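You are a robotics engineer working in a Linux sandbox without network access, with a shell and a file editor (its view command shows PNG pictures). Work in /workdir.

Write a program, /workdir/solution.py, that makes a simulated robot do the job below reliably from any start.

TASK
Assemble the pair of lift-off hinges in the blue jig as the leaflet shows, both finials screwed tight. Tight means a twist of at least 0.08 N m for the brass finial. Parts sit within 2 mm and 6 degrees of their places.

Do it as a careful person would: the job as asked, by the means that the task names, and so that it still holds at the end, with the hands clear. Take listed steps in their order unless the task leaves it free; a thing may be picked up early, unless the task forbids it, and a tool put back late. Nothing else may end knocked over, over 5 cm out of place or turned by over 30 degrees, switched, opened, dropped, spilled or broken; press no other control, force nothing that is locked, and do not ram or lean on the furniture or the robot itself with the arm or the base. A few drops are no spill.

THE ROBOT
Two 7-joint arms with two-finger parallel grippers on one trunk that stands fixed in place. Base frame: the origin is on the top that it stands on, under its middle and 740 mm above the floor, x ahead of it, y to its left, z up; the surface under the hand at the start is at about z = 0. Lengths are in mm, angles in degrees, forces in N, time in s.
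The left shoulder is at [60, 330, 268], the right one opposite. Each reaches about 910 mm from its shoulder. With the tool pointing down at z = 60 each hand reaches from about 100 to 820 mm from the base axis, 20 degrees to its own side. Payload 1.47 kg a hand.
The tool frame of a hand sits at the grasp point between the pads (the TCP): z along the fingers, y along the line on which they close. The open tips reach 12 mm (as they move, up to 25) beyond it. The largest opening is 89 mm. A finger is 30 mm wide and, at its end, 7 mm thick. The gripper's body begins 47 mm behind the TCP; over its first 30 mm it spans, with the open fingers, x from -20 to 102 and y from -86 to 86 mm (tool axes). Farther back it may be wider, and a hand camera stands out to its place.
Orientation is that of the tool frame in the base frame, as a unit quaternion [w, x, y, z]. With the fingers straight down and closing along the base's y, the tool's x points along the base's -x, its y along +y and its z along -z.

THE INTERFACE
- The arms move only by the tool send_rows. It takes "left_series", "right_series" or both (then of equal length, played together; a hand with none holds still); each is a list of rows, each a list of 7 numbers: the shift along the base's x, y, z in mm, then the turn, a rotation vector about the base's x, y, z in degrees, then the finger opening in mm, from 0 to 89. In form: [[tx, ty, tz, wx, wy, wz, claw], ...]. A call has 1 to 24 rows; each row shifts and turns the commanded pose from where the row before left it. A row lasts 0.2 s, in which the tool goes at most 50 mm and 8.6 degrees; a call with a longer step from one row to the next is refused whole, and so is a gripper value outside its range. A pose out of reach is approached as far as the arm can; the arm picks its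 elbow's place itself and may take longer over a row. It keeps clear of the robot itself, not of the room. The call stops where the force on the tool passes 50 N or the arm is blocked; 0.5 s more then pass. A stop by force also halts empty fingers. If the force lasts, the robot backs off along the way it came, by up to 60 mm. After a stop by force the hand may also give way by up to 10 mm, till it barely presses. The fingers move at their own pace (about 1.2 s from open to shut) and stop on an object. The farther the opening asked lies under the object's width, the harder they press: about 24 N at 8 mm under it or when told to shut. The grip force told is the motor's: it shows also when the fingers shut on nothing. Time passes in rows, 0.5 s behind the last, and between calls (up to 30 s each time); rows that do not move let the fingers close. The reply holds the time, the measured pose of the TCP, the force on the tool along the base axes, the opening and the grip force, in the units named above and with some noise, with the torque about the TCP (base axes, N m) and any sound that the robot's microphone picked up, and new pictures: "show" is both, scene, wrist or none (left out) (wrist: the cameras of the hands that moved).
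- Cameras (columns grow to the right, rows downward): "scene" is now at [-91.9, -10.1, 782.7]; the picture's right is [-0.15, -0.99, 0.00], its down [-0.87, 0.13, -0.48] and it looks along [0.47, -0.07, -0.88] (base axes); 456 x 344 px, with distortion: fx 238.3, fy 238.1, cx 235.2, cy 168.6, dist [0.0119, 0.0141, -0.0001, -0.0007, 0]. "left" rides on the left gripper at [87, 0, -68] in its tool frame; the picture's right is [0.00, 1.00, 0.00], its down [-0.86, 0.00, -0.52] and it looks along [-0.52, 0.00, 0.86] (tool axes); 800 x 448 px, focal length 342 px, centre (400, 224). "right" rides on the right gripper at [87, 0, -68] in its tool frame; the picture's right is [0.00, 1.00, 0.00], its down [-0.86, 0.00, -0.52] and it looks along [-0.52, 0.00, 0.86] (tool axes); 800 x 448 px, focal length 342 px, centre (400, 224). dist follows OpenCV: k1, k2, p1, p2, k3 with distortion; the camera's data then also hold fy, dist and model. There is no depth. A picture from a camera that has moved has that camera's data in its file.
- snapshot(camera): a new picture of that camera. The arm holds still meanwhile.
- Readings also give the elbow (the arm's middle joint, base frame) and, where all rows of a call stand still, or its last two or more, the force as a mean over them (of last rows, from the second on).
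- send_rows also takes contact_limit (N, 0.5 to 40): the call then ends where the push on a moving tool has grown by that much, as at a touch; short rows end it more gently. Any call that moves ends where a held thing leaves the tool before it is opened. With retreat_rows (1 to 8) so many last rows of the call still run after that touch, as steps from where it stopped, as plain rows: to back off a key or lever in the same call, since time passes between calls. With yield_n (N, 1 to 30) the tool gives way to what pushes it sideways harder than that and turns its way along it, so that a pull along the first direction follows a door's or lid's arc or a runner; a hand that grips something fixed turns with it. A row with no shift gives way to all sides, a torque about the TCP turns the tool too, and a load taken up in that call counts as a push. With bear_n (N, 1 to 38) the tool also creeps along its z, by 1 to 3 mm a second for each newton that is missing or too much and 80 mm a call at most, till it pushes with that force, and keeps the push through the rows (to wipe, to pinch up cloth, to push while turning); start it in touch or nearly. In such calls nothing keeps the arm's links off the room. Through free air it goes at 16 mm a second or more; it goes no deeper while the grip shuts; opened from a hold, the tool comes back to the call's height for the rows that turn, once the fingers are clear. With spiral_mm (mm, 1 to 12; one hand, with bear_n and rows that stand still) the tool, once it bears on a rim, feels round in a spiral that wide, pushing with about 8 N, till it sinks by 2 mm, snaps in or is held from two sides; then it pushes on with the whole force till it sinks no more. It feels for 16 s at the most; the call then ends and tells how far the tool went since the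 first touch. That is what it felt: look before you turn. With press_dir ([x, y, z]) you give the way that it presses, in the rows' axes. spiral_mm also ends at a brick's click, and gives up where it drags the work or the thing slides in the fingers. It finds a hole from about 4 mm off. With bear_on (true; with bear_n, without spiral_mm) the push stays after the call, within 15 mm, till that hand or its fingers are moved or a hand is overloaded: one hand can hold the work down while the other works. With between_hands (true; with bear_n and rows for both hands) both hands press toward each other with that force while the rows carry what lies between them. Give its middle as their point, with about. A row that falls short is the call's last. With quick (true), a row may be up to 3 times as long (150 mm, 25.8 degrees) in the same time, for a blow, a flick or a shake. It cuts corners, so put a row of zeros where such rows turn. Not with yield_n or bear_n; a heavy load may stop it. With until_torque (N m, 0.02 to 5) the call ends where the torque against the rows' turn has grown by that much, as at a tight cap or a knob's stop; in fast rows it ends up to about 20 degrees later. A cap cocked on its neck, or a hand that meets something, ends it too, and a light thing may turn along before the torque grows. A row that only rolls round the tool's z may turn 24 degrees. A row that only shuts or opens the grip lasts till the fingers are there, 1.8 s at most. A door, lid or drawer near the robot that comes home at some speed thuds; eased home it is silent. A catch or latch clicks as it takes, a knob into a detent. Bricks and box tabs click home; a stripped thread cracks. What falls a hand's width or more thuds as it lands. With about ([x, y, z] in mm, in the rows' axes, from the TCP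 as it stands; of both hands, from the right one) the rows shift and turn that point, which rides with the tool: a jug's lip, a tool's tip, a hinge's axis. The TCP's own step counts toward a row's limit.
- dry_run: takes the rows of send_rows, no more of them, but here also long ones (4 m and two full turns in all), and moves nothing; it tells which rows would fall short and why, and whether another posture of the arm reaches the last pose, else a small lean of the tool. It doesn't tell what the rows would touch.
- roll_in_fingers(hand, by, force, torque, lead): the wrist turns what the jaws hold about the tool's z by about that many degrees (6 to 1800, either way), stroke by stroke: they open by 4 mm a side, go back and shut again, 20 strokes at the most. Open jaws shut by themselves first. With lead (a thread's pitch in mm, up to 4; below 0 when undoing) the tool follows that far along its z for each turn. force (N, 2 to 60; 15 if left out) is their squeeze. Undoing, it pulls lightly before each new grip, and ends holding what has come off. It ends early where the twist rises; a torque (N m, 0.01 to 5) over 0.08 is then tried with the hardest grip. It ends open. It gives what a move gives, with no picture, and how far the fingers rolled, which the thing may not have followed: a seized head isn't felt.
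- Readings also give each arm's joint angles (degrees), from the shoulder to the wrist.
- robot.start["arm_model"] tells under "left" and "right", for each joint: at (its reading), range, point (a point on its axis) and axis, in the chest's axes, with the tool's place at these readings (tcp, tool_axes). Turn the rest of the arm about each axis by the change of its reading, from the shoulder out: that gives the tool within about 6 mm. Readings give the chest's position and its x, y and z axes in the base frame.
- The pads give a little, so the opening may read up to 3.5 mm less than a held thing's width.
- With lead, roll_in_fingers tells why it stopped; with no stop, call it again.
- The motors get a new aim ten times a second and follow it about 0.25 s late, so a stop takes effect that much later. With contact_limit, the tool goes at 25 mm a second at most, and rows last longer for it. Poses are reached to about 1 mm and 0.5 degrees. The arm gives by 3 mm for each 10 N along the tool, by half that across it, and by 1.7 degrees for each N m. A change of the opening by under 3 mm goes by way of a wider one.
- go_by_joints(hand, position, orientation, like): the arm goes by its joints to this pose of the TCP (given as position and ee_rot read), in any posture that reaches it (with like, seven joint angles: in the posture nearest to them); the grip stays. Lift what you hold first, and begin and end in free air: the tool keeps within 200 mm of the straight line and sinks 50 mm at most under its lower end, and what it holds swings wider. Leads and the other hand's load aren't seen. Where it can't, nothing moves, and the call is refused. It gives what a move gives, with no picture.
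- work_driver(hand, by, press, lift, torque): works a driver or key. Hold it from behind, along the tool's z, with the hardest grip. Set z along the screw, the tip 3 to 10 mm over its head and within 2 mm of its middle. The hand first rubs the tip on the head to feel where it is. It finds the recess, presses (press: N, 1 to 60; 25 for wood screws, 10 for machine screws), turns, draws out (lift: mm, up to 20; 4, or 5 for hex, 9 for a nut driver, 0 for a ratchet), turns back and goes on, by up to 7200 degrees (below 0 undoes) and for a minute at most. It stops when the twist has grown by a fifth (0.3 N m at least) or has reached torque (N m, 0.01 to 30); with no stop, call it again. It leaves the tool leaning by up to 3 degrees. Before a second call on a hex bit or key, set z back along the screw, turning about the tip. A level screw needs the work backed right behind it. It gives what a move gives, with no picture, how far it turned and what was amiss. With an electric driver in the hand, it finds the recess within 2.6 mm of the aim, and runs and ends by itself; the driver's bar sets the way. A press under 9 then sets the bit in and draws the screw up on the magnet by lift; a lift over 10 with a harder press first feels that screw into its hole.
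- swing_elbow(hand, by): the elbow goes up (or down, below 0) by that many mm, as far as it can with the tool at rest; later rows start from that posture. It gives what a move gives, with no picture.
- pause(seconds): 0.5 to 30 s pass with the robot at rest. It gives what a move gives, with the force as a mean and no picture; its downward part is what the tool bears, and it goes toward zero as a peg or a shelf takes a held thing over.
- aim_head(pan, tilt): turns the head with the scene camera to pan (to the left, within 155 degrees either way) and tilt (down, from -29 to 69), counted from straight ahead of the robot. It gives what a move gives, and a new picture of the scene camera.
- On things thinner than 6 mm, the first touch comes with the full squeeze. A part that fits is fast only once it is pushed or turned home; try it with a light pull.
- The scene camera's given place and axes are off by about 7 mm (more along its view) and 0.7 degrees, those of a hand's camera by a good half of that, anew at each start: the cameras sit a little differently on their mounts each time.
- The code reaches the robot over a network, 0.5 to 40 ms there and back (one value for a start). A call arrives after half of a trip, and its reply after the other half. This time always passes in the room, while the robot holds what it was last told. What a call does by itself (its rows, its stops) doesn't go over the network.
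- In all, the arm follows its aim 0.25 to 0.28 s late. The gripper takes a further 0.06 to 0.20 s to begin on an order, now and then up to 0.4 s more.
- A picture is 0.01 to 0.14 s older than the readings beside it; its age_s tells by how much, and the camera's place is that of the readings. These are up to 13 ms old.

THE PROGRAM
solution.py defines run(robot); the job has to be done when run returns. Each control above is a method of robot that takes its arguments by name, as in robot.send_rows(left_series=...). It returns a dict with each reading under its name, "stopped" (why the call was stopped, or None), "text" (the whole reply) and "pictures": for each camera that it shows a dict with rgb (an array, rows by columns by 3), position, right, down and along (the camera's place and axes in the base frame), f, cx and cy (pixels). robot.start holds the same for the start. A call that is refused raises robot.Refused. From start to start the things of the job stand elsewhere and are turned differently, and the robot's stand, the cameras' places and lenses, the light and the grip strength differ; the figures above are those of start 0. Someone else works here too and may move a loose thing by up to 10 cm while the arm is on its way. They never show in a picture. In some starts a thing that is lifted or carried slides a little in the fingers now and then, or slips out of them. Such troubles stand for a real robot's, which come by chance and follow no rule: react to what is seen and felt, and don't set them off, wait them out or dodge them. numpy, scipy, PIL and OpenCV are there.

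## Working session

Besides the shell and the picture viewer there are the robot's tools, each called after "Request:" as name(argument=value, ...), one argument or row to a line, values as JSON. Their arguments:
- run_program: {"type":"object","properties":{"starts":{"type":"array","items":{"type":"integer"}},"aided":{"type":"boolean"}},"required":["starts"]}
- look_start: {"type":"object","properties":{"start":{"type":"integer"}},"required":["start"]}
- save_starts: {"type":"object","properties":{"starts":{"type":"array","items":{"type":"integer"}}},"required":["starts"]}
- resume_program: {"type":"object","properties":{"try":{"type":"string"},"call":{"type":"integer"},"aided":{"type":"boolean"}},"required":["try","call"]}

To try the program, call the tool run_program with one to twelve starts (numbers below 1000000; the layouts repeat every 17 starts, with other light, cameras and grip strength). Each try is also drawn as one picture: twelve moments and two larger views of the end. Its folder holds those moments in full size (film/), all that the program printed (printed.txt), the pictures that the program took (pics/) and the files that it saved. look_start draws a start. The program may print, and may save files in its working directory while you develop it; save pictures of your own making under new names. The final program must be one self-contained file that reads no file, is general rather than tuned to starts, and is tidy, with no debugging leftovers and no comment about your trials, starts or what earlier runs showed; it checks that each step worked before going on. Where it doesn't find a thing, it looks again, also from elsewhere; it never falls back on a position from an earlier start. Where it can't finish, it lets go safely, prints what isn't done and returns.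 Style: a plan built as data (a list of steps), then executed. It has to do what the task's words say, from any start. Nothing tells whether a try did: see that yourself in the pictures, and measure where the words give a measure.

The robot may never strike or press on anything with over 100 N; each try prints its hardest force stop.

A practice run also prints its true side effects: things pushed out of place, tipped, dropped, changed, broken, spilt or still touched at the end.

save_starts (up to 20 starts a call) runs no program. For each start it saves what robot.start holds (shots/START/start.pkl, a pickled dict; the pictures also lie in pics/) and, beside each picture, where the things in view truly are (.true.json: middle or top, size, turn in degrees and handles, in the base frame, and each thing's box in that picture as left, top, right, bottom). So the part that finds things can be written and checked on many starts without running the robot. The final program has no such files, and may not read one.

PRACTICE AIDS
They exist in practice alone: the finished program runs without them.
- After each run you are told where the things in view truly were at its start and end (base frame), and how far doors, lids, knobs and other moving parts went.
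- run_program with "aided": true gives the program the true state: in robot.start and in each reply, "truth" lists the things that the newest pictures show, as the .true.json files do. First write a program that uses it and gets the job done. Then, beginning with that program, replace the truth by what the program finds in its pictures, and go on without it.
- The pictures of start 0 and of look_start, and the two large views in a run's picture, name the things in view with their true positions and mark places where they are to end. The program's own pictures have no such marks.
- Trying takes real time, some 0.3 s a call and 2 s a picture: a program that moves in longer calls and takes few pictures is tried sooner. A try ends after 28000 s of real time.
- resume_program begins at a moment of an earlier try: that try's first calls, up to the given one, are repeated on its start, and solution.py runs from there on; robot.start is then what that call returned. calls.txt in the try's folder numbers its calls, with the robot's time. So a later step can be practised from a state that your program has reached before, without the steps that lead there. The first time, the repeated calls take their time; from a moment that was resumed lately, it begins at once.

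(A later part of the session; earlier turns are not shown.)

```bash
cd /workdir && cat src/80_job.py
```

```text
# ---------------------------------------------------------------- handling the parts

TIGHT = 0.12                                    # N m, with a margin over the twist that is asked for
DETOUR = {FIT: 0, PASS: 3, STAND: 6, SHIFT: 10, PUSH: 12}
IN_FINGERS = (3, 0.1, 0.05, 0.1, 0.05, 0.1)     # the slack of a part that has not slid, in the tool's axes
SLID = (5, 0.3, 5, 1, 10, 1)


def pads(width):
    """The middle of the pads' ends, in the tool's axes."""
    return Pose(None, (0, 0, tip_reach(width) - 8))


def settled(planned, seen, width):
    """A hold as shutting fingers leave it: centred and squared by them, and otherwise as seen."""
    slide = pads(width).step_to(seen @ planned.inv() @ pads(width)) * (1, 0, 1, 0, 1, 0)
    return pads(width).nudged(slide) @ pads(width).inv() @ planned


class Job:
    def __init__(self, robot):
        self.robot, self.bench = robot, Bench()
        self.crew = Crew(robot, self.bench)

    # Taking hold

    def station_poses(self, arm, part, hold):
        """The tool's poses that put a part so held in its place, with the fingers astride the plates; the best first."""
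        tools = [part.goal @ Pose(turn(Z, spin)) @ hold.inv() for spin in ((0,) if "leaf" in part.kind else (90, 270))]
        return sorted(tools, key=arm.strain)

    def ways_to_take(self, part, grasps, others):
        """The ranks, arms and grasps that there is room for; the best first."""
        options, ways = [], []
        for grasp in grasps:
            rank = DETOUR[grasp.use] + 4 * part.fumbles[grasp.use] + grasp.cost + 0.4 * part.failures * RANDOM.random()
            ranks = [(rank + arm.strain(grasp.tool) + norm(arm.wrist(grasp.tool)) / 500
                      + (grasp.use == FIT and arm.strain(self.station_poses(arm, part, grasp.hold)[0])), arm)
                     for arm in self.crew.arms]
            options.append((min(rank for rank, _ in ranks), ranks, grasp))
        for _, ranks, grasp in sorted(options, key=lambda option: option[0]):
            room = len(ways) < 60 and grasp.room(part, others)
            ways += [(rank + 5 / room, arm, grasp) for rank, arm in ranks if room]
        return sorted(ways, key=lambda way: way[0])

    def approach(self, part, worst):
        """Brings a hand over the best grasp. Returns the arm and the grasp."""
        others = self.bench.obstacles(part)
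        ways = self.ways_to_take(part, [grasp for grasp in useful_grasps(part) if grasp.use <= worst], others)
        if worst == PUSH and (not ways or ways[0][0] > DETOUR[SHIFT] + 2):
            ways += self.ways_to_take(part, TightSpot(part, others, self.crew.arms).grasps(), others)
        ways.sort(key=lambda way: way[0])
        part.fumbles.update(grasp.use for _, _, grasp in ways[:1])

        def options():
            for _, arm, grasp in ways:
                arm.claw = grasp.opening
                yield arm, grasp.above(HOVER), [grasp.tool], grasp

        rows, (arm, _, _, grasp) = self.crew.reach_for(options())
        arm.grip(grasp.opening)
        arm.go(rows)
        return arm, grasp

    def look_again(self, arm, part):
        """Checks from above a part that it is still there. Returns the small move that the picture adds to its pose."""
        view, known = arm.look(), self.bench.known(part)
        if view.sees(part.pose.at(part.shape.skin[0]), known).mean() < 0.4:
            return Pose()
        seen = Search(part.kind, [view], known, part.middle).confirm(part.pose, FLAT)
        if seen.merit < 0.35 or norm(seen.middle - part.middle) > 4:
            raise Trouble(f"the {part.name} is not where it was")
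        return seen.pose @ part.pose.inv()

    def take(self, part, worst=PUSH):
        """Shuts a hand on the part where it lies, or pushes it to where that can be done. Returns the arm."""
        arm, grasp = self.approach(part, worst)
        part.sure, change = False, self.look_again(arm, part)
        grasp.tool, part.pose = Pose(grasp.tool.R, change.at(grasp.tool.p)), change @ grasp.part_pose
        hand = Body("hand", hand_shape(round(grasp.width)), grasp.above(-3))
        grazing = grasp.use in (PASS, STAND, SHIFT) and hand.room([self.bench.table, *self.bench.fixtures]) < -0.5
        arm.creep(grasp.above(18), 0.8)
        arm.creep(grasp.above(6), 0.4)
        if arm.feel(grasp.above(-4 * grazing), 6, 1.5):
            if arm.pose.p[2] > grasp.tool.p[2] + 4:
                raise Trouble(f"the fingers met something on their way to the {part.name}")
            arm.move(arm.aim.shifted(0.6 * (tip_reach(grasp.width) - tip_reach(grasp.opening)) * Z))
        if grasp.use == PUSH:
            arm.feel(arm.aim.shifted(grasp.stroke), 12, 3)
            part.pose = part.pose.shifted(arm.pose.p - grasp.tool.p)
            arm.move(arm.aim.shifted(-4 * unit(grasp.stroke)))
        else:
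            self.clasp(arm, part, grasp)
        if grasp.use == FIT:
            self.check_hold(arm, [arm.look()])
        return arm

    def clasp(self, arm, part, grasp):
        arm.grip(0)
        if not max(1.5, grasp.width - 4) < arm.opening < grasp.width + 2.5:
            arm.grip(grasp.opening)
            raise Trouble(f"the fingers did not shut on the {part.name} as they should")
        arm.load, arm.use, arm.hold = part, grasp.use, settled(grasp.hold, arm.pose.inv() @ part.pose, grasp.width)

    def lift(self, arm):
        """Raises the hand, and draws what it has just taken out of what that stood in."""
        if arm.feel(arm.aim.shifted(35 * Z), 20, 5):
            self.let_go(arm)
            raise Trouble("the part does not come free")

    def pick_up(self, part):
        self.lift(self.take(part))
        part.fumbles.clear()

    def let_go(self, arm):
        arm.load = None
        arm.grip(arm.opening + 14)

    def fit_hold(self, arm, views, slack, slide=(0, 0, 0)):
        """The held part fitted to pictures, the first of them by its own hand, from a slide (x, z, tilt) on."""
        tool, (x, z, tilt) = views[0].tool, slide
        pivot = tool @ pads(arm.opening)
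        slid = pivot.nudged(vec(x, 0, z, 0, tilt, 0))
        body = arm.load.moved(slid @ pivot.inv() @ tool @ arm.hold, slack, slid)
        hand = Body("hand", hand_shape(round(arm.opening), False), tool)
        fit([body], views, (6, 4, 2, 2), [hand], spacing=1.5, depth_slack=4)
        return body

    def check_hold(self, arm, views):
        """Finds how the part lies in the fingers. Its own hand's picture tells enough only if it has not slid."""
        best = self.fit_hold(arm, views, SLID if views[1:] else IN_FINGERS)
        for scale in (1, 2, 3) if views[1:] else ():
            for slide in scale * np.array(list(itertools.product((0, -3, 3), (0, 3), (0, -4, 4))))[1:]:
                best = max(best, self.fit_hold(arm, views, SLID, slide), key=lambda body: body.support + 0.02 * (body is best))
            if best.support > 0.6:
                break
        if best.support > 0.4:
            arm.hold = views[0].tool.inv() @ best.pose
            arm.load.pose = arm.pose @ arm.hold
        arm.hold_view = views[0]
        return best

    # Turning a part upright

    def meetings(self, giver, taker):
        """Poses for both hands, and the taker's spin, at which a long part can change hands; the best first."""
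        part, options = giver.load, []
        in_hand = axes_from(giver.hold.R[:, 2], Z)
        for x, swing, slope in itertools.product((300, 350), (0, 20, -20, 40, -40), (45, 30, 60)):
            R = axes_from(turn(Z, swing) @ turn(X, taker.side * (slope - 90)) @ Z, -Z) @ in_hand.T
            tool = Pose(R, vec(x, 0, 225) - R @ giver.hold.at(part.shape.middle))
            for spin in (0, 180) if "leaf" in part.kind else range(0, 360, 45):
                grip = tool_from_above(part.kind, spin)
                taking = tool @ giver.hold @ grip
                rank = (giver.strain(tool) + taker.strain(taking) + ("leaf" in part.kind) * spin / 400
                        + taker.strain(self.station_poses(taker, part, grip.inv())[0]))
                options.append((rank + 0.2 * part.failures * RANDOM.random(), tool, taking, grip))
        for _, tool, taking, grip in sorted(options, key=lambda option: option[0]):
            hand = Body("hand", hand_shape(25), taking)
            if self.crew.room(giver, tool) >= 15 and hand.room(giver.bodies(tool)[:1] + self.bench.obstacles(part)) >= 12:
                if taker.can_follow(taker.sweep([taking.nudged(vec(0, 0, -90, 0, 0, 0)), taking])):
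                    yield giver, tool, [], grip

    def hand_over(self, giver):
        """The other hand takes the part by its upper end."""
        part, taker = giver.load, self.crew.other(giver)
        self.crew.park(taker)
        part.fumbles[PASS] += 1
        rows, (_, _, _, grip) = self.crew.reach_for(self.meetings(giver, taker))
        giver.go(rows)

        def behind(distance):
            return (part.pose @ grip).nudged(vec(0, 0, -distance, 0, 0, 0))

        width = FROM_ABOVE[part.kind][2]
        taker.grip(width + 21)
        taker.go(self.crew.reach_for([(taker, behind(100), [behind(0)])])[0])
        try:
            views = [giver.look(), taker.look()]
            self.check_hold(giver, views)
            giver.grip(0)
            taker.move(behind(50), 15)
            self.check_hold(giver, [giver.look(), taker.look(), views[1]])
            giver.grip(0)
            taker.creep(behind(30), 0.8)
            taker.creep(behind(0))
            self.clasp(taker, part, Grasp(FIT, behind(0), part.pose, width, 0))
        except Trouble:
            taker.move(taker.aim.nudged(vec(0, 0, -70, 0, 0, 0)), 15)
            raise
        self.let_go(giver)
        giver.move(giver.aim.nudged(vec(0, 0, -60, 0, 0, 0)), 12)
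        self.check_hold(taker, [taker.look(), giver.look()])
        self.crew.park(giver)

    def laid_down(self, arm):
        """The load, turned to rest on the table as far as the hand can lean for it, with its middle over the origin."""
        part, axis = arm.load, arm.load.pose.R[:, 2]
        upright = arm.use in (FIT, STAND) or part.kind == "ring" or part.kind == "finial" and axis[2] > 0.9
        spin = to_rotvec(rotation_between(axis, Z * np.sign(axis[2] + (arm.use != SHIFT)) if upright else axis * (1, 1, 0)))
        for share in (1, 0.8, 0.6, 0.4, 0.2, 0):
            R = from_rotvec(share * spin) @ part.pose.R
            if (R @ arm.hold.R.T)[2, 2] < -0.45:
                break
        resting = part.moved(Pose(R, -R @ part.shape.middle))
        return part.moved(resting.pose.shifted(-min(body.heights.min() for body in arm.bodies(resting.pose @ arm.hold.inv())) * Z))

    def free_places(self, arm):
        """Tool poses that set the load down on the table with room to take it again; the best first."""
        part, bench, resting = arm.load, self.bench, self.laid_down(arm)
        others = bench.obstacles(part) + bench.hinges()
        grasps = sorted(useful_grasps(resting), key=lambda grasp: DETOUR[grasp.use] + grasp.cost)
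        grasps = list(itertools.islice((grasp for grasp in grasps if grasp.room(resting, [])), 3))
        spots = bench.jig.p * (1, 1, 0) + [(x, y, 0) for x in range(-200, 151, 25) for y in range(-400, 401, 25)]
        spare = np.min([body.gap(spots + 10 * Z) for body in others], axis=0) - np.ptp(part.shape.bounds, axis=0).max() / 2
        costs = [25 / np.clip(clear, 1, 60) + norm(spot - part.middle) / 600 for spot, clear in zip(spots, spare)]
        options = []
        for i, yaw in itertools.product([i for i in np.argsort(costs)[:60] if spare[i] > 18], range(0, 360, 30)):
            move = Pose(turn(Z, yaw), spots[i])
            later = min((taker.strain(move @ grasp.tool) for grasp in grasps for taker in self.crew.arms), default=0)
            options.append((costs[i] + arm.strain(move @ resting.pose @ arm.hold.inv()) + later, move))
        for _, move in sorted(options, key=lambda option: option[0]):
            tool, body = move @ resting.pose @ arm.hold.inv(), part.moved(move @ resting.pose)
            again = (Grasp(grasp.use, move @ grasp.tool, body.pose, grasp.width, 0) for grasp in grasps)
            if Body("hand", hand_shape(round(arm.opening + 14)), tool).room(others) >= 10:
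                if not grasps or any(grasp.room(body, others) > 6 for grasp in again):
                    yield arm, tool.shifted(25 * Z), [tool]

    def set_down(self, arm):
        part = arm.load
        rows, (_, above, _) = self.crew.reach_for(self.free_places(arm))
        arm.go(rows)
        arm.feel(above.shifted(-19 * Z), 3, 4) or arm.feel(above.shifted(-35 * Z), 2.5, 1)
        self.let_go(arm)
        arm.feel(arm.aim.shifted(35 * Z), 7, 5)
        part.sure = False

    def fetch(self, part):
        """Gets the part into a hand, held for assembly; or returns None if it turns out to be in its place."""
        for _ in range(10):
            arm = self.crew.holder(part)
            if arm is None:
                if not part.sure:
                    self.crew.find(part)
                if self.in_place(part):
                    return None
                self.pick_up(part)
            elif arm.use == FIT:
                return arm
            elif arm.use == PASS and part.fumbles[PASS] < 2:
                self.hand_over(arm)
            else:
                self.set_down(arm)
        raise Trouble(f"the {part.name} cannot be taken as assembly needs it")

    # Assembly

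    def in_place(self, part):
        aside, above, angle = part.off_goal()
        return aside < 2.5 and -2.5 < above < (6 if part.kind == "finial" else 2.5) and angle < 6

    def carry_to_station(self, arm):
        """Brings the part over its place. Returns the tool's pose that would put it there, and how far aside the hinge is."""
        part, others = arm.load, self.bench.obstacles(arm.load)
        tools = [tool for tool in self.station_poses(arm, part, arm.hold) if arm.bodies(tool.shifted(Z))[0].room(others) > 0.5]
        rows, (_, _, (tool,)) = self.crew.reach_for((arm, tool.shifted((part.entry + 30) * Z), [tool]) for tool in tools)
        goal = tool @ arm.hold
        arm.go(rows)
        views = [arm.look()]
        if part.misses or drift(part.moved(views[0].tool @ arm.hold), views[0], arm.hold_view) > 0.8:
            side_view = self.crew.side_view(arm)
            arm.grip(0)
            views = [arm.look(), side_view]
        self.check_hold(arm, views)
        aside = self.bench.measure_hinge(part.side, views, [part, *arm.bodies(arm.pose)[:1]])
        return goal @ arm.hold.inv(), aside + turn(Z, 137 * part.misses) @ X * min(0.5 * part.misses, 1.5)

    def lower(self, arm, tool, aside):
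        """Lowers the part onto its place till it rests. Tells how far short of it that is."""
        part, entering = arm.load, tool.shifted(aside + arm.load.entry * Z)
        past_plate = -3 * part.side * self.bench.jig.R[:, 1] * (part.kind in ("ring", "door leaf"))
        arm.creep(entering.shifted(17 * Z + past_plate), 0.8)
        arm.creep(entering.shifted(7 * Z + past_plate), 0.4)
        arm.creep(entering.shifted(3 * Z), 0.4)
        if part.kind == "finial":
            arm.feel(entering.shifted(-8 * Z), 5, 1)
        elif not arm.feel(entering.shifted(-8 * Z), 10, 2):
            arm.feel(tool.shifted(-0.5 * Z), 10, 3)
        return arm.pose.p[2] - tool.p[2]

    def withdraw(self, arm):
        part = arm.load
        part.misses += 1
        self.lift(arm)
        raise Trouble(f"the {part.name} does not enter")

    def seat(self, part):
        arm = self.fetch(part)
        if arm:
            short = self.lower(arm, *self.carry_to_station(arm))
            if short > 12:
                self.withdraw(arm)
            self.let_go(arm)
            part.sure = False
            arm.move(arm.aim.shifted(65 * Z), 15)
            views = [arm.look()]
            goal = part.goal.shifted(self.bench.measure_hinge(part.side, views, [part]))
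            seen = Search(part.kind, views, self.bench.known(part), part.middle).confirm(goal, (0.3, 0.3, 3, 0.1, 0.1, 1))
            part.pose = seen.pose
            if seen.merit < CONVINCING or not self.in_place(part):
                self.crew.find(part)
        if not self.in_place(part):
            raise Trouble(f"the {part.name} is not in its place")
        part.done = True

    def screw(self, part):
        arm = self.fetch(part)
        if arm:
            short = self.lower(arm, *self.carry_to_station(arm))
            if not 1 < short < 7:
                self.withdraw(arm)
        else:
            arm = self.take(part, FIT)
        arm.load, part.sure = None, False
        for _ in range(4):
            arm.read(self.robot.roll_in_fingers(hand=arm.name, by=720, lead=1.1, torque=TIGHT))
            arm.aim, arm.claw = arm.pose, arm.opening
            if arm.stopped:
                break
        tight = "rose to the torque" in (arm.stopped or "")
        arm.move(arm.aim.shifted(45 * Z), 15)
        self.crew.find(part)
        if not (tight and self.in_place(part) and part.off_goal()[1] < 2):
            raise Trouble(f"the {part.name} is not tight")
        part.done = True

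    def inspect(self, side):
        """Measures the parts that show of a finished hinge, and returns them."""
        shown = [part for part in self.bench.parts.values() if part.side == side and part.kind != "pin"]
        views = self.crew.look_round(self.bench.parts["ring", side])
        bodies = [part.moved(part.pose, (1, 1, 1, 1, 1, 2)) for part in shown]
        fit(bodies, views, (6, 4, 2, 2), self.bench.fixtures[:1], spacing=1.5)
        for part, body in zip(shown, bodies):
            part.pose, part.support = body.pose, body.support
        return shown

    def nudge(self, finial):
        """Takes a hinge by its finial to the middle of the play that it has."""
        arm = self.take(finial, FIT)
        arm.load, target = None, arm.pose.p + finial.goal.p - finial.pose.p
        for _ in range(2):
            arm.feel(arm.aim.shifted((target - arm.pose.p) * (1, 1, 0)), 5, 1)
        self.let_go(arm)
        arm.move(arm.aim.shifted(45 * Z), 15)

    def check(self, finial):
        for allowed in (1.1, 1.4, math.inf):
            shown = self.inspect(finial.side)
            if finial.off_goal()[0] < allowed:
                break
            self.nudge(finial)
        for part in shown:
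            aside, above, angle = part.off_goal()
            if max(aside, abs(above)) > 2 or angle > 6:
                raise Trouble(f"the {part.name} is off its place")

    # Preparation

    def survey(self):
        crew, bench = self.crew, self.bench
        for arm in crew.arms:
            crew.park(arm)
        scene = next((view for view in crew.scene() if bench.glimpse_jig(view)), None)
        if scene is None:
            raise Trouble("the jig is nowhere to be seen")
        views = crew.overview()
        bench.measure_fixtures(views)
        bench.measure_leaflet(views, scene)
        bench.list_parts(views)

    def in_the_way(self, part):
        """Tells whether a loose part lies against another, or where the hinges leave too little room to take it."""
        bench, hinges = self.bench, self.bench.hinges()
        later = [body for body in bench.obstacles(part) if not isinstance(body, Part) or body.kind in LOOSE] + hinges
        rooms = (grasp.room(part, later) for _, _, grasp in self.ways_to_take(part, useful_grasps(part), later)[:10])
        return part.room(hinges + [other for other in bench.parts.values() if other is not part]) < 8 or max(rooms, default=0) < 3

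    def make_room(self, part):
        for _ in range(5):
            if self.crew.holder(part):
                self.set_down(self.crew.holder(part))
            if not part.sure:
                self.crew.find(part)
            if not self.in_the_way(part) or part.failures > 3 and part.room(self.bench.hinges()) > 3:
                return
            self.pick_up(part)
        raise Trouble(f"the {part.name} stays in the way")

    def attempt(self, step, *parts):
        """Does a step, trying anew after trouble. Tells whether it worked."""
        stuck = False
        for count in range(8):
            try:
                for arm in self.crew.arms * stuck:
                    self.crew.park(arm)
                if count % 3 == 2 and parts and not self.crew.holder(parts[0]):
                    self.bench.review(self.crew.overview())
                getattr(self, step)(*parts)
                return True
            except (Trouble, self.robot.Refused) as trouble:
                print(f"{step}: {trouble}")
                stuck = isinstance(trouble, Stuck)
                for part in parts:
                    part.sure, part.failures = False, part.failures + 1
        return False

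    def leave(self):
        """Puts down what a hand still holds, and takes both hands clear."""
        for arm in sorted(self.crew.arms, key=lambda arm: bool(arm.load)):
            if arm.load:
                self.set_down(arm)
            self.crew.park(arm)


SIDES = (1, -1)
PLAN = [("survey",)]
PLAN += [("make_room", (kind, side)) for kind in LOOSE for side in SIDES]
PLAN += [("seat", (kind, side)) for kind in ("frame leaf", "pin", "ring", "door leaf") for side in SIDES]
PLAN += [(step, ("finial", side)) for step in ("screw", "check") for side in SIDES]


def run(robot):
    job = Job(robot)
    for number, (step, *keys) in enumerate(PLAN):
        if not job.attempt(step, *(job.bench.parts[key] for key in keys)):
            print("Not done:", ", ".join(" ".join([step, *(name_of(*key) for key in keys)]) for step, *keys in PLAN[number:]))
            break
    job.attempt("leave")
```

```bash
cd /workdir && cat src/10_geometry.py src/20_shapes.py src/40_search.py
```

```text
import collections
import functools
import itertools
import math

import cv2
import numpy as np
from scipy.ndimage import distance_transform_edt
from scipy.spatial.transform import Rotation

X, Y, Z = np.eye(3)
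HANDS = ("left", "right")
RANDOM = np.random.default_rng(0)


# ---------------------------------------------------------------- geometry

def vec(*values):
    return np.array(values, float)


def unit(v):
    v = np.asarray(v, float)
    return v / np.maximum(np.linalg.norm(v, axis=-1, keepdims=True), 1e-9)


def norm(v):
    return float(np.linalg.norm(v))


def turn(axis, degrees):
    return Rotation.from_rotvec(unit(axis) * math.radians(degrees)).as_matrix()


def from_rotvec(degrees):
    return Rotation.from_rotvec(np.radians(degrees)).as_matrix()


def to_rotvec(R):
    return np.degrees(Rotation.from_matrix(R).as_rotvec())


def angle_between(a, b):
    return math.degrees(math.acos(np.clip(unit(a) @ unit(b), -1, 1)))


def rotation_between(a, b):
    """The least rotation that takes the direction a to b."""
    return turn(np.cross(a, b) + 1e-9 * X, angle_between(a, b))


def axes_from(z, x):
    """The right-handed axes with this z, and with x as near to the given one as can be."""
    z = unit(z)
    y = np.cross(z, x)
    if norm(y) < 1e-6:
        y = np.cross(z, np.roll(z, 1) + vec(0.1, 0.2, 0.3))
    y = unit(y)
    return np.column_stack([np.cross(y, z), y, z])


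class Pose:
    """A rigid placement: axes R and origin p."""

    def __init__(self, R=None, p=(0, 0, 0)):
        self.R = np.eye(3) if R is None else np.array(R, float)
        self.p = np.array(p, float)

    def __matmul__(self, other):
        return Pose(self.R @ other.R, self.R @ other.p + self.p)

    def inv(self):
        return Pose(self.R.T, -self.R.T @ self.p)

    def at(self, points):
        return np.asarray(points, float) @ self.R.T + self.p

    def local(self, points):
        return (np.asarray(points, float) - self.p) @ self.R

    def shifted(self, by):
        return Pose(self.R, self.p + by)

    def nudged(self, step):
        """Moved by three lengths and three angles in its own axes."""
        return self @ Pose(from_rotvec(step[3:]), step[:3])

    def step_to(self, other):
        between = self.inv() @ other
        return np.r_[between.p, to_rotvec(between.R)]

    def toward(self, other, share):
        spin = to_rotvec(other.R @ self.R.T)
        return Pose(from_rotvec(spin * share) @ self.R, self.p + (other.p - self.p) * share)


class Shape:
    """A rigid thing: the edges that pictures show of it, and the solids that it is made of."""

    def __init__(self, bore=0.0):
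        self.lines, self.circles, self.rods, self.domes, self.boxes = [], [], [], [], []
        self.bore = bore        # the radius of a hole along z that one can see through

    @property
    def spans(self):
        """The corners of a box round each solid."""
        return [*self.boxes, *(((-r, -r, z0), (r, r, z1)) for z0, z1, r in self.rods),
                *(((-r, -r, z - r), (r, r, z + r)) for z, r in self.domes)]

    def bounds(self):
        return np.min([lo for lo, _ in self.spans], axis=0), np.max([hi for _, hi in self.spans], axis=0)

    @property
    def middle(self):
        return np.mean(self.bounds, axis=0)

    def skin(self):
        """300 points spread evenly over the surface, and for each its share of the area, along the normal."""
        lo, hi = self.bounds
        depth = norm(hi - lo) / 100
        points = np.random.default_rng(0).uniform(lo - depth, hi + depth, (200000, 3))
        gap = self.distance(points)
        outside = (gap > 0) & (gap < depth) & (np.hypot(points[:, 0], points[:, 1]) >= self.bore)
        points, gap = points[outside][:12000], gap[outside][:12000]
        normals = unit(np.stack([self.distance(points + 0.01 * axis) - gap for axis in (X, Y, Z)], -1))
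        points = points - normals * gap[:, None]
        keys, nearest, owner, chosen = np.c_[points, 3 * depth * normals], np.full(len(points), np.inf), 0, []
        for i in range(300):
            chosen.append(nearest.argmax())
            apart = ((keys - keys[chosen[-1]]) ** 2).sum(axis=1)
            owner, nearest = np.where(apart < nearest, i, owner), np.minimum(apart, nearest)
        areas = np.stack([np.bincount(owner, normals[:, axis], 300) for axis in range(3)], -1)
        return points[chosen], areas / len(points)

    def probes(self):
        """Points along the edges of the solids, for telling how near they come to other solids."""
        wire = Shape()
        for lo, hi in self.boxes:
            wire.box(lo, hi)
        for z0, z1, radius in self.rods:
            for z in np.linspace(z0, z1, 2 + int((z1 - z0) / max(radius, 8))):
                wire.circle((0, 0, z), radius)
        for (z, radius), axis in itertools.product(self.domes, (X, Y)):
            wire.circle((0, 0, z), radius, axis)
        spacing = np.clip(np.ptp(self.bounds, axis=0).max() / 20, 3, 6)
        return np.vstack([wire.outline(X, spacing)[0], *(end for line in wire.lines for end in line)])

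    def loop(self, *corners):
        self.lines += [(vec(*a), vec(*b)) for a, b in zip(corners, corners[1:] + corners[:1])]

    def box(self, a, b, edges="all"):
        lo, hi = np.minimum(a, b).astype(float), np.maximum(a, b).astype(float)
        self.boxes.append((lo, hi))
        ring = [(lo[0], lo[1]), (hi[0], lo[1]), (hi[0], hi[1]), (lo[0], hi[1])]
        if edges:
            self.loop(*[(x, y, hi[2]) for x, y in ring])
        if edges == "all":
            self.loop(*[(x, y, lo[2]) for x, y in ring])
            self.lines += [(vec(x, y, lo[2]), vec(x, y, hi[2])) for x, y in ring]

    def circle(self, centre, radius, axis=Z):
        self.circles.append((vec(*centre), radius, axes_from(axis, X)))

    def rod(self, z0, z1, radius, rims):
        """A cylinder round the shape's z axis; rims are the circles at both ends, as (radius, depth)."""
        sunk = max(depth for _, depth in rims)
        self.rods.append((z0 + sunk, z1 - sunk, radius))
        for rim, depth in rims:
            self.circle((0, 0, z0 + depth), rim)
            self.circle((0, 0, z1 - depth), rim)

    def outline(self, eye, spacing):
        """Points and tangents on all edges and silhouettes, as seen from eye (own axes)."""
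        lines = list(self.lines)
        reach = max(norm(eye[:2]), 1e-6)
        for z0, z1, radius in self.rods:
            spread = math.acos(min(radius / reach, 1.0))
            for side in (-spread, spread):
                a = math.atan2(eye[1], eye[0]) + side
                foot = vec(radius * math.cos(a), radius * math.sin(a), 0)
                lines.append((foot + z0 * Z, foot + z1 * Z))
        circles = list(self.circles)
        for z, radius in self.domes:
            sight = eye - z * Z
            near = radius / norm(sight)
            circles.append((z * Z + sight * near ** 2, radius * math.sqrt(1 - near ** 2), axes_from(sight, X)))
        points, tangents = [], []
        for a, b in lines:
            count = max(1, int(norm(b - a) / spacing + 0.37))
            points.append(a + np.outer((np.arange(count) + 0.5) / count, b - a))
            tangents.append(np.tile(unit(b - a), (count, 1)))
        for centre, radius, axes in circles:
            count = max(8, int(2 * math.pi * radius / spacing + 0.37))
            a = np.arange(count) * 2 * math.pi / count
            points.append(centre + radius * np.c_[np.cos(a), np.sin(a)] @ axes[:, :2].T)
            tangents.append(np.c_[-np.sin(a), np.cos(a)] @ axes[:, :2].T)
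        return np.vstack(points), np.vstack(tangents)

    def hides(self, points, eye, swell=-0.2):
        """Which points lie behind one of the solids, grown by swell, as seen from eye (own axes)."""
        sight = eye - points
        sight = np.where(np.abs(sight) < 1e-9, 1e-9, sight)
        hidden = np.zeros(len(points), bool)

        def slab(lo, hi, columns):
            a = (lo - swell - points[:, columns]) / sight[:, columns]
            b = (hi + swell - points[:, columns]) / sight[:, columns]
            return np.minimum(a, b).max(axis=1), np.maximum(a, b).min(axis=1)

        def round_span(offset, direction, radius):
            aa = (direction ** 2).sum(axis=1)
            middle = -(offset * direction).sum(axis=1) / aa
            half = np.sqrt(np.maximum(middle ** 2 - ((offset ** 2).sum(axis=1) - (radius + swell) ** 2) / aa, 0))
            return middle - half, middle + half

        spans = [slab(lo, hi, slice(0, 3)) for lo, hi in self.boxes]
        for z0, z1, radius in self.rods:
            (a, b), (c, d) = slab(z0, z1, slice(2, 3)), round_span(points[:, :2], sight[:, :2], radius)
            spans.append((np.maximum(a, c), np.minimum(b, d)))
        spans += [round_span(points - z * Z, sight, radius) for z, radius in self.domes]
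        for enter, leave in spans:
            hidden |= np.maximum(enter, 0) < np.minimum(leave, 1) - 1e-9
        return hidden

    def distance(self, points):
        """The signed distance of points (own axes) from the solids."""
        def boxed(q):
            return np.linalg.norm(np.maximum(q, 0), axis=-1) + np.minimum(q.max(axis=-1), 0)

        gaps = [boxed(np.maximum(lo - points, points - hi)) for lo, hi in self.boxes]
        radial, height = np.hypot(points[..., 0], points[..., 1]), points[..., 2]
        gaps += [boxed(np.stack([radial - r, np.maximum(z0 - height, height - z1)], -1)) for z0, z1, r in self.rods]
        gaps += [np.hypot(radial, height - z) - r for z, r in self.domes]
        return np.min(gaps, axis=0)


# ---------------------------------------------------------------- the things of the job (mm)
# The jig's axes: x across it, y along it to the left. A part's z is its axis as assembled,
# from its lower end; a leaf's x points from the knuckle to the plate.

JIG_TOP, BLOCK_TOP, STATION = 10.0, 24.0, 66.0
KNUCKLE, LEAF_HEIGHT, RING_HEIGHT, PIN_LENGTH = 47.0, 100.0, 6.0, 76.0


def slotted_blocks(shape, side, floor, top, walls, slots, pockets):
    for spans, gap in ((slots, 4.2), (pockets, 10.2)):
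        for (y0, y1), half in itertools.product(spans, (1, -1)):
            shape.box((half * gap, side * y0, floor), (half * 17, side * y1, top), "top")
    for y0, y1 in walls:
        shape.box((-17, side * y0, floor), (17, side * y1, top), "top")


def jig_shape():
    shape = Shape()
    shape.box((-36, -149.9, 0.8), (36, 149.9, 9.3))
    for side in (1, -1):
        slotted_blocks(shape, side, 9, 28, [(18.3, 23.8), (118.2, 123.6)], [(25.5, 55.8), (76.2, 116.5)], [(57.5, 74.5)])
        for x in (-26, 26):
            shape.box((x - 6, side * 134, 9), (x + 6, side * 146, 16), None)
    return shape


def rack_shape(side):
    shape = Shape()
    shape.box((-27.8, -87.7, 0.8), (27.8, 87.7, 7.6))
    slotted_blocks(shape, side, 7, 36.5, [(-77.4, -71.9), (-9.9, -4.4), (18.4, 23.9), (75.8, 81.4)],
                   [(-51.7, -11.5), (25.6, 55.8)], [(-70.1, -53.3), (57.4, 74.2)])
    return shape


def block_shape(side):
    shape = Shape()
    shape.box((-20.1, -70.1, 0.8), (20.1, 70.1, BLOCK_TOP))
    shape.circle((0, side * 45, BLOCK_TOP), 4)
    return shape


def leaf_shape(knuckle_from, width, hole_columns):
    shape = Shape()
    shape.rod(knuckle_from, knuckle_from + KNUCKLE, 8, [(8, 0.5), (7.5, 0), (5.3, 0), (4.2, 1.1)])
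    shape.box((8.2, -1.5, 0), (width, 1.5, LEAF_HEIGHT))
    outer, inner = hole_columns
    for (x, z), y in itertools.product(((outer, 12), (inner, 37), (inner, 63), (outer, 88)), (1.5, -1.5)):
        shape.circle((x, y, z), 2, Y)
    return shape


def pin_shape():
    shape = Shape()
    shape.rod(0, PIN_LENGTH, 3.9, [(3.9, 0.9), (3, 0)])
    return shape


def ring_shape():
    shape = Shape(bore=4.5)
    shape.rod(0, RING_HEIGHT, 7.9, [(7.9, 0.1), (4.5, 0)])
    return shape


def finial_shape():
    shape = Shape()
    shape.rod(0, 6, 3.3, [(3, 0)])
    shape.rod(5, 19, 8.3, [(8.3, 0.8)])
    shape.domes.append((19, 7.5))
    return shape


def solid(boxes=(), rods=()):
    shape = Shape()
    shape.rods = list(rods)
    for a, b in boxes:
        shape.box(a, b)
    return shape


SHAPES = {"frame leaf": leaf_shape(0, 50, (38, 29)), "door leaf": leaf_shape(53, 40, (30, 22)),
          "pin": pin_shape(), "ring": ring_shape(), "finial": finial_shape(),
          "jig": jig_shape(), "leaflet": solid([((0, -210, 0), (1.5, 210, 297))])}
FIXTURES = ("jig", "rack", "block")
COLOURS = {"frame leaf": "steel", "door leaf": "steel", "pin": "steel", "ring": "brass", "finial": "brass",
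           "jig": "blue", "leaflet": "paper"}


def tip_reach(opening):
    """How far the finger tips stand beyond the TCP: the fingers swing on 55 mm links."""
    return math.sqrt(55 ** 2 - ((min(opening, 89) - 18) / 2) ** 2) - 30


@functools.lru_cache(maxsize=None)
def hand_shape(opening, whole=True):
    """The fingers with their links and, for the whole hand, its body, camera and wrist, in the tool's axes."""
    tip, half, boxes = tip_reach(opening), opening / 2, [((-20, -50, -80), (20, 50, -47))]
    for s in (1, -1):
        boxes += [((-15.5, s * half, tip - 40), (15.5, s * (half + 7), tip)),
                  ((-10, s * half, tip - 40), (10, s * (half + 13), tip - 14)),
                  ((-17, s * (half + 2), tip - 54), (17, s * (half + 20), tip - 36)),
                  ((-17, s * (half + 8), -75), (17, s * (half + 43), tip - 50))]
    if not whole:
        return solid(boxes)
    boxes += [((-40, -62, -150), (40, 62, -77)), ((-62, -35, -145), (-30, 35, -92)), ((40, -46, -105), (106, 46, -50))]
    return solid(boxes, [(-325, -150, 55)])


# ---------------------------------------------------------------- finding things by colour and outline

class Search:
    """Looks for a kind of thing in some views, past the bodies that are already known."""

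    def __init__(self, kind, views, known, spot=None):
        self.kind, self.shape = kind, SHAPES[kind]
        self.near = [] if spot is None else [body for body in known if body.gap(spot) < 90]
        if spot is not None:
            views = [view for view in views if view.sees(spot[None])[0]]
            views = sorted(views, key=lambda view: norm(view.camera.p - spot))[:5]
        self.views, self.maps = views, []
        for view in views:
            free = view.uncovered([body for body in known if body.kind not in FIXTURES])
            if self.near:
                free &= view.uncovered([body for body in self.near if body.kind in FIXTURES], spot[2] + 4)
            self.maps.append(view.evidence(COLOURS[kind], free))

    def spots(self, lo, hi, cell=3.0):
        """The middles of the patches between two corners on whose colour the views agree, largest first."""
        grid = np.stack(np.meshgrid(*(np.arange(a, b + 1, step) for a, b, step in zip(lo, hi, (cell, cell, 2 * cell))),
                                    indexing="ij"), -1)
        votes = [view.pick(image, grid) for view, image in zip(self.views, self.maps)]
        agreed = np.sum(votes, axis=0) / (np.count_nonzero(votes, axis=0) + 0.7 * (len(votes) > 1) + 1e-3)
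        plan = cv2.morphologyEx((agreed.max(axis=2) > 0.45).astype(np.uint8), cv2.MORPH_CLOSE, np.ones((3, 3), np.uint8))
        count, labels, stats, _ = cv2.connectedComponentsWithStats(plan)
        least = 0.2 * np.prod(np.sort(np.diff(self.shape.bounds, axis=0)[0])[1:]) / cell ** 2
        weight = np.maximum(agreed - 0.3, 0) ** 2
        return [np.average(grid[labels == i].reshape(-1, 3), axis=0, weights=weight[labels == i].ravel())
                for i in 1 + np.argsort(-stats[1:, cv2.CC_STAT_AREA]) if stats[i, cv2.CC_STAT_AREA] >= least]

    def cover(self, turns, middles):
        """For many poses at once: the colour evidence inside the silhouettes, and their size."""
        points, areas = self.shape.skin
        points = (points - self.shape.middle) @ turns.transpose(0, 2, 1) + middles[:, None]
        areas = areas @ turns.transpose(0, 2, 1)
        total, size = np.zeros((2, len(turns)))
        for view, image in zip(self.views, self.maps):
            values, sight = view.pick(image, points), (view.camera.p - middles) / 250
            seen = np.maximum(areas @ (sight / (sight ** 2).sum(axis=1, keepdims=True) ** 1.5)[:, :, None], 0)[..., 0]
            total, size = total + (values * seen).sum(axis=1), size + (np.abs(values) * seen).sum(axis=1)
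        return total - size * 0.03 * np.maximum(-points[..., 2].min(axis=1), 0), size

    def climb(self, turns, middles, spread, keep=12):
        """Improves the best of these poses by random steps; spread is their first size along and about the base's axes."""
        best = np.argsort(-self.cover(turns, middles)[0])[:keep]
        turns, middles = turns[best], middles[best]
        for scale in np.geomspace(1, 0.15, 16):
            steps = RANDOM.normal(size=(len(turns), 24, 6)) * spread * scale
            steps *= RANDOM.random(steps.shape) < 0.45
            steps[:, 0] = 0
            turns = from_rotvec(steps[..., 3:].reshape(-1, 3)) @ np.repeat(turns, 24, axis=0)
            middles = (middles[:, None] + steps[..., :3]).reshape(-1, 3)
            scores = self.cover(turns, middles)[0].reshape(-1, 24)
            best = (scores.argmax(axis=1) + 24 * np.arange(len(scores)))[np.argsort(-scores.max(axis=1))]
            turns, middles = turns[best], middles[best]
        return [Pose(R, middle - R @ self.shape.middle) for R, middle in zip(turns, middles)]

    def standing(self, middle, reach, yaws, axes):
        """Likely poses of a big thing that stands on the table within reach of middle, turned by up to yaws."""
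        offsets = RANDOM.uniform(-1, 1, (1500, 3)) * (*reach, 0)
        turns = from_rotvec(np.outer(RANDOM.uniform(-yaws, yaws, 1500), Z)) @ axes
        return self.climb(turns, middle + offsets, vec(*np.multiply(reach, 0.15), 0, 0, 0, 0.2 * yaws), 5)

    def judge(self, pose, reaches=(4, 2, 2), slack=FREE):
        """The thing fitted to the edges from this pose on, with a merit that is near 1 where it really lies."""
        body = Body(self.kind, self.shape, pose, slack, Pose(None, pose.at(self.shape.middle)))
        fit([body], self.views, reaches, self.near, spacing=1.5)
        (total,), (size,) = self.cover(body.pose.R[None], body.middle[None])
        body.merit, body.cover = body.support * (3 + total / (size + 0.01)) / 4, max(total, size / 2)
        return body

    def confirm(self, pose, slack):
        """The same for a pose that is expected. Upright steel mirrors what is round it, so its edges alone count."""
        body = self.judge(pose, (7, 4, 2, 2), slack)
        if COLOURS[self.kind] == "steel" and pose.R[2, 2] ** 2 > 0.5:
            body.merit = 0.85 * body.support
        return body

    def level_under(self, points):
        """The height of the table, or of the highest top of a fixture, that is under one of the points."""
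        tops = [round(hi[2] + 0.3) for body in self.near if body.kind in FIXTURES for lo, hi in body.shape.boxes
                if np.all((body.pose.local(points) > (*lo[:2], hi[2] - 4)) & (body.pose.local(points) < (*hi[:2], 99)), axis=1).any()]
        return max(tops, default=0)

    def at_rest(self, body):
        """A round part fitted anew as standing, and as lying, squarely on what is under it."""
        for axis in (Z, body.pose.R[:, 2] * (1, 1, 0) + 0.01 * X):
            R = axes_from(axis, X)
            pose = Pose(R, body.middle - R @ self.shape.middle)
            points = pose.at(self.shape.probes)
            foot = points[points[:, 2] < points[:, 2].min() + 0.5]
            drop = foot[:, 2].min() - self.level_under((foot + foot.mean(axis=0)) / 2)
            if abs(drop) < 5:
                yield self.judge(pose.shifted(-drop * Z), slack=RESTING)

    def part_at(self, spot):
        """The likeliest way in which a part lies at this spot."""
        span, middle = np.ptp(self.shape.bounds, axis=0).max(), self.shape.middle
        turns = Rotation.random(1500, RANDOM).as_matrix()
        middles = spot + RANDOM.normal(size=(1500, 3)) * (1 + span / 40)
        poses = self.climb(turns, middles, vec(*[2 + span / 20] * 3, 18, 18, 18))
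        flips = [turn(axis, 180) for axis in {"ring": (), "pin": (), "finial": (X,)}.get(self.kind, (X, Y, Z))]
        poses[1:1] = [poses[0] @ Pose(flip, middle - flip @ middle) for flip in flips]
        axes, distinct = [0, 2] if "leaf" in self.kind else [2], []
        for pose in poses:
            if all(max(angle_between(pose.R[:, i], other.R[:, i]) for i in axes) > 25 for other in distinct):
                distinct.append(pose)
        bodies = [self.judge(pose, (3 + span // 12, 3 + span // 30, 3, 2, 2)) for pose in distinct[:6]]
        if self.kind == "finial":
            bodies = [body for body in bodies if body.pose.R[2, 2] > -0.5] or bodies
        resting = [] if "leaf" in self.kind else [rest for body in bodies for rest in self.at_rest(body)]
        for body in bodies + resting:
            body.merit *= np.clip(1.3 + 0.2 * min(body.room(self.near, 1), body.heights.min()), 0.3, 1)
        return max(bodies + resting, key=lambda body: body.merit * body.cover * (1.15 if body in resting else 1))
```

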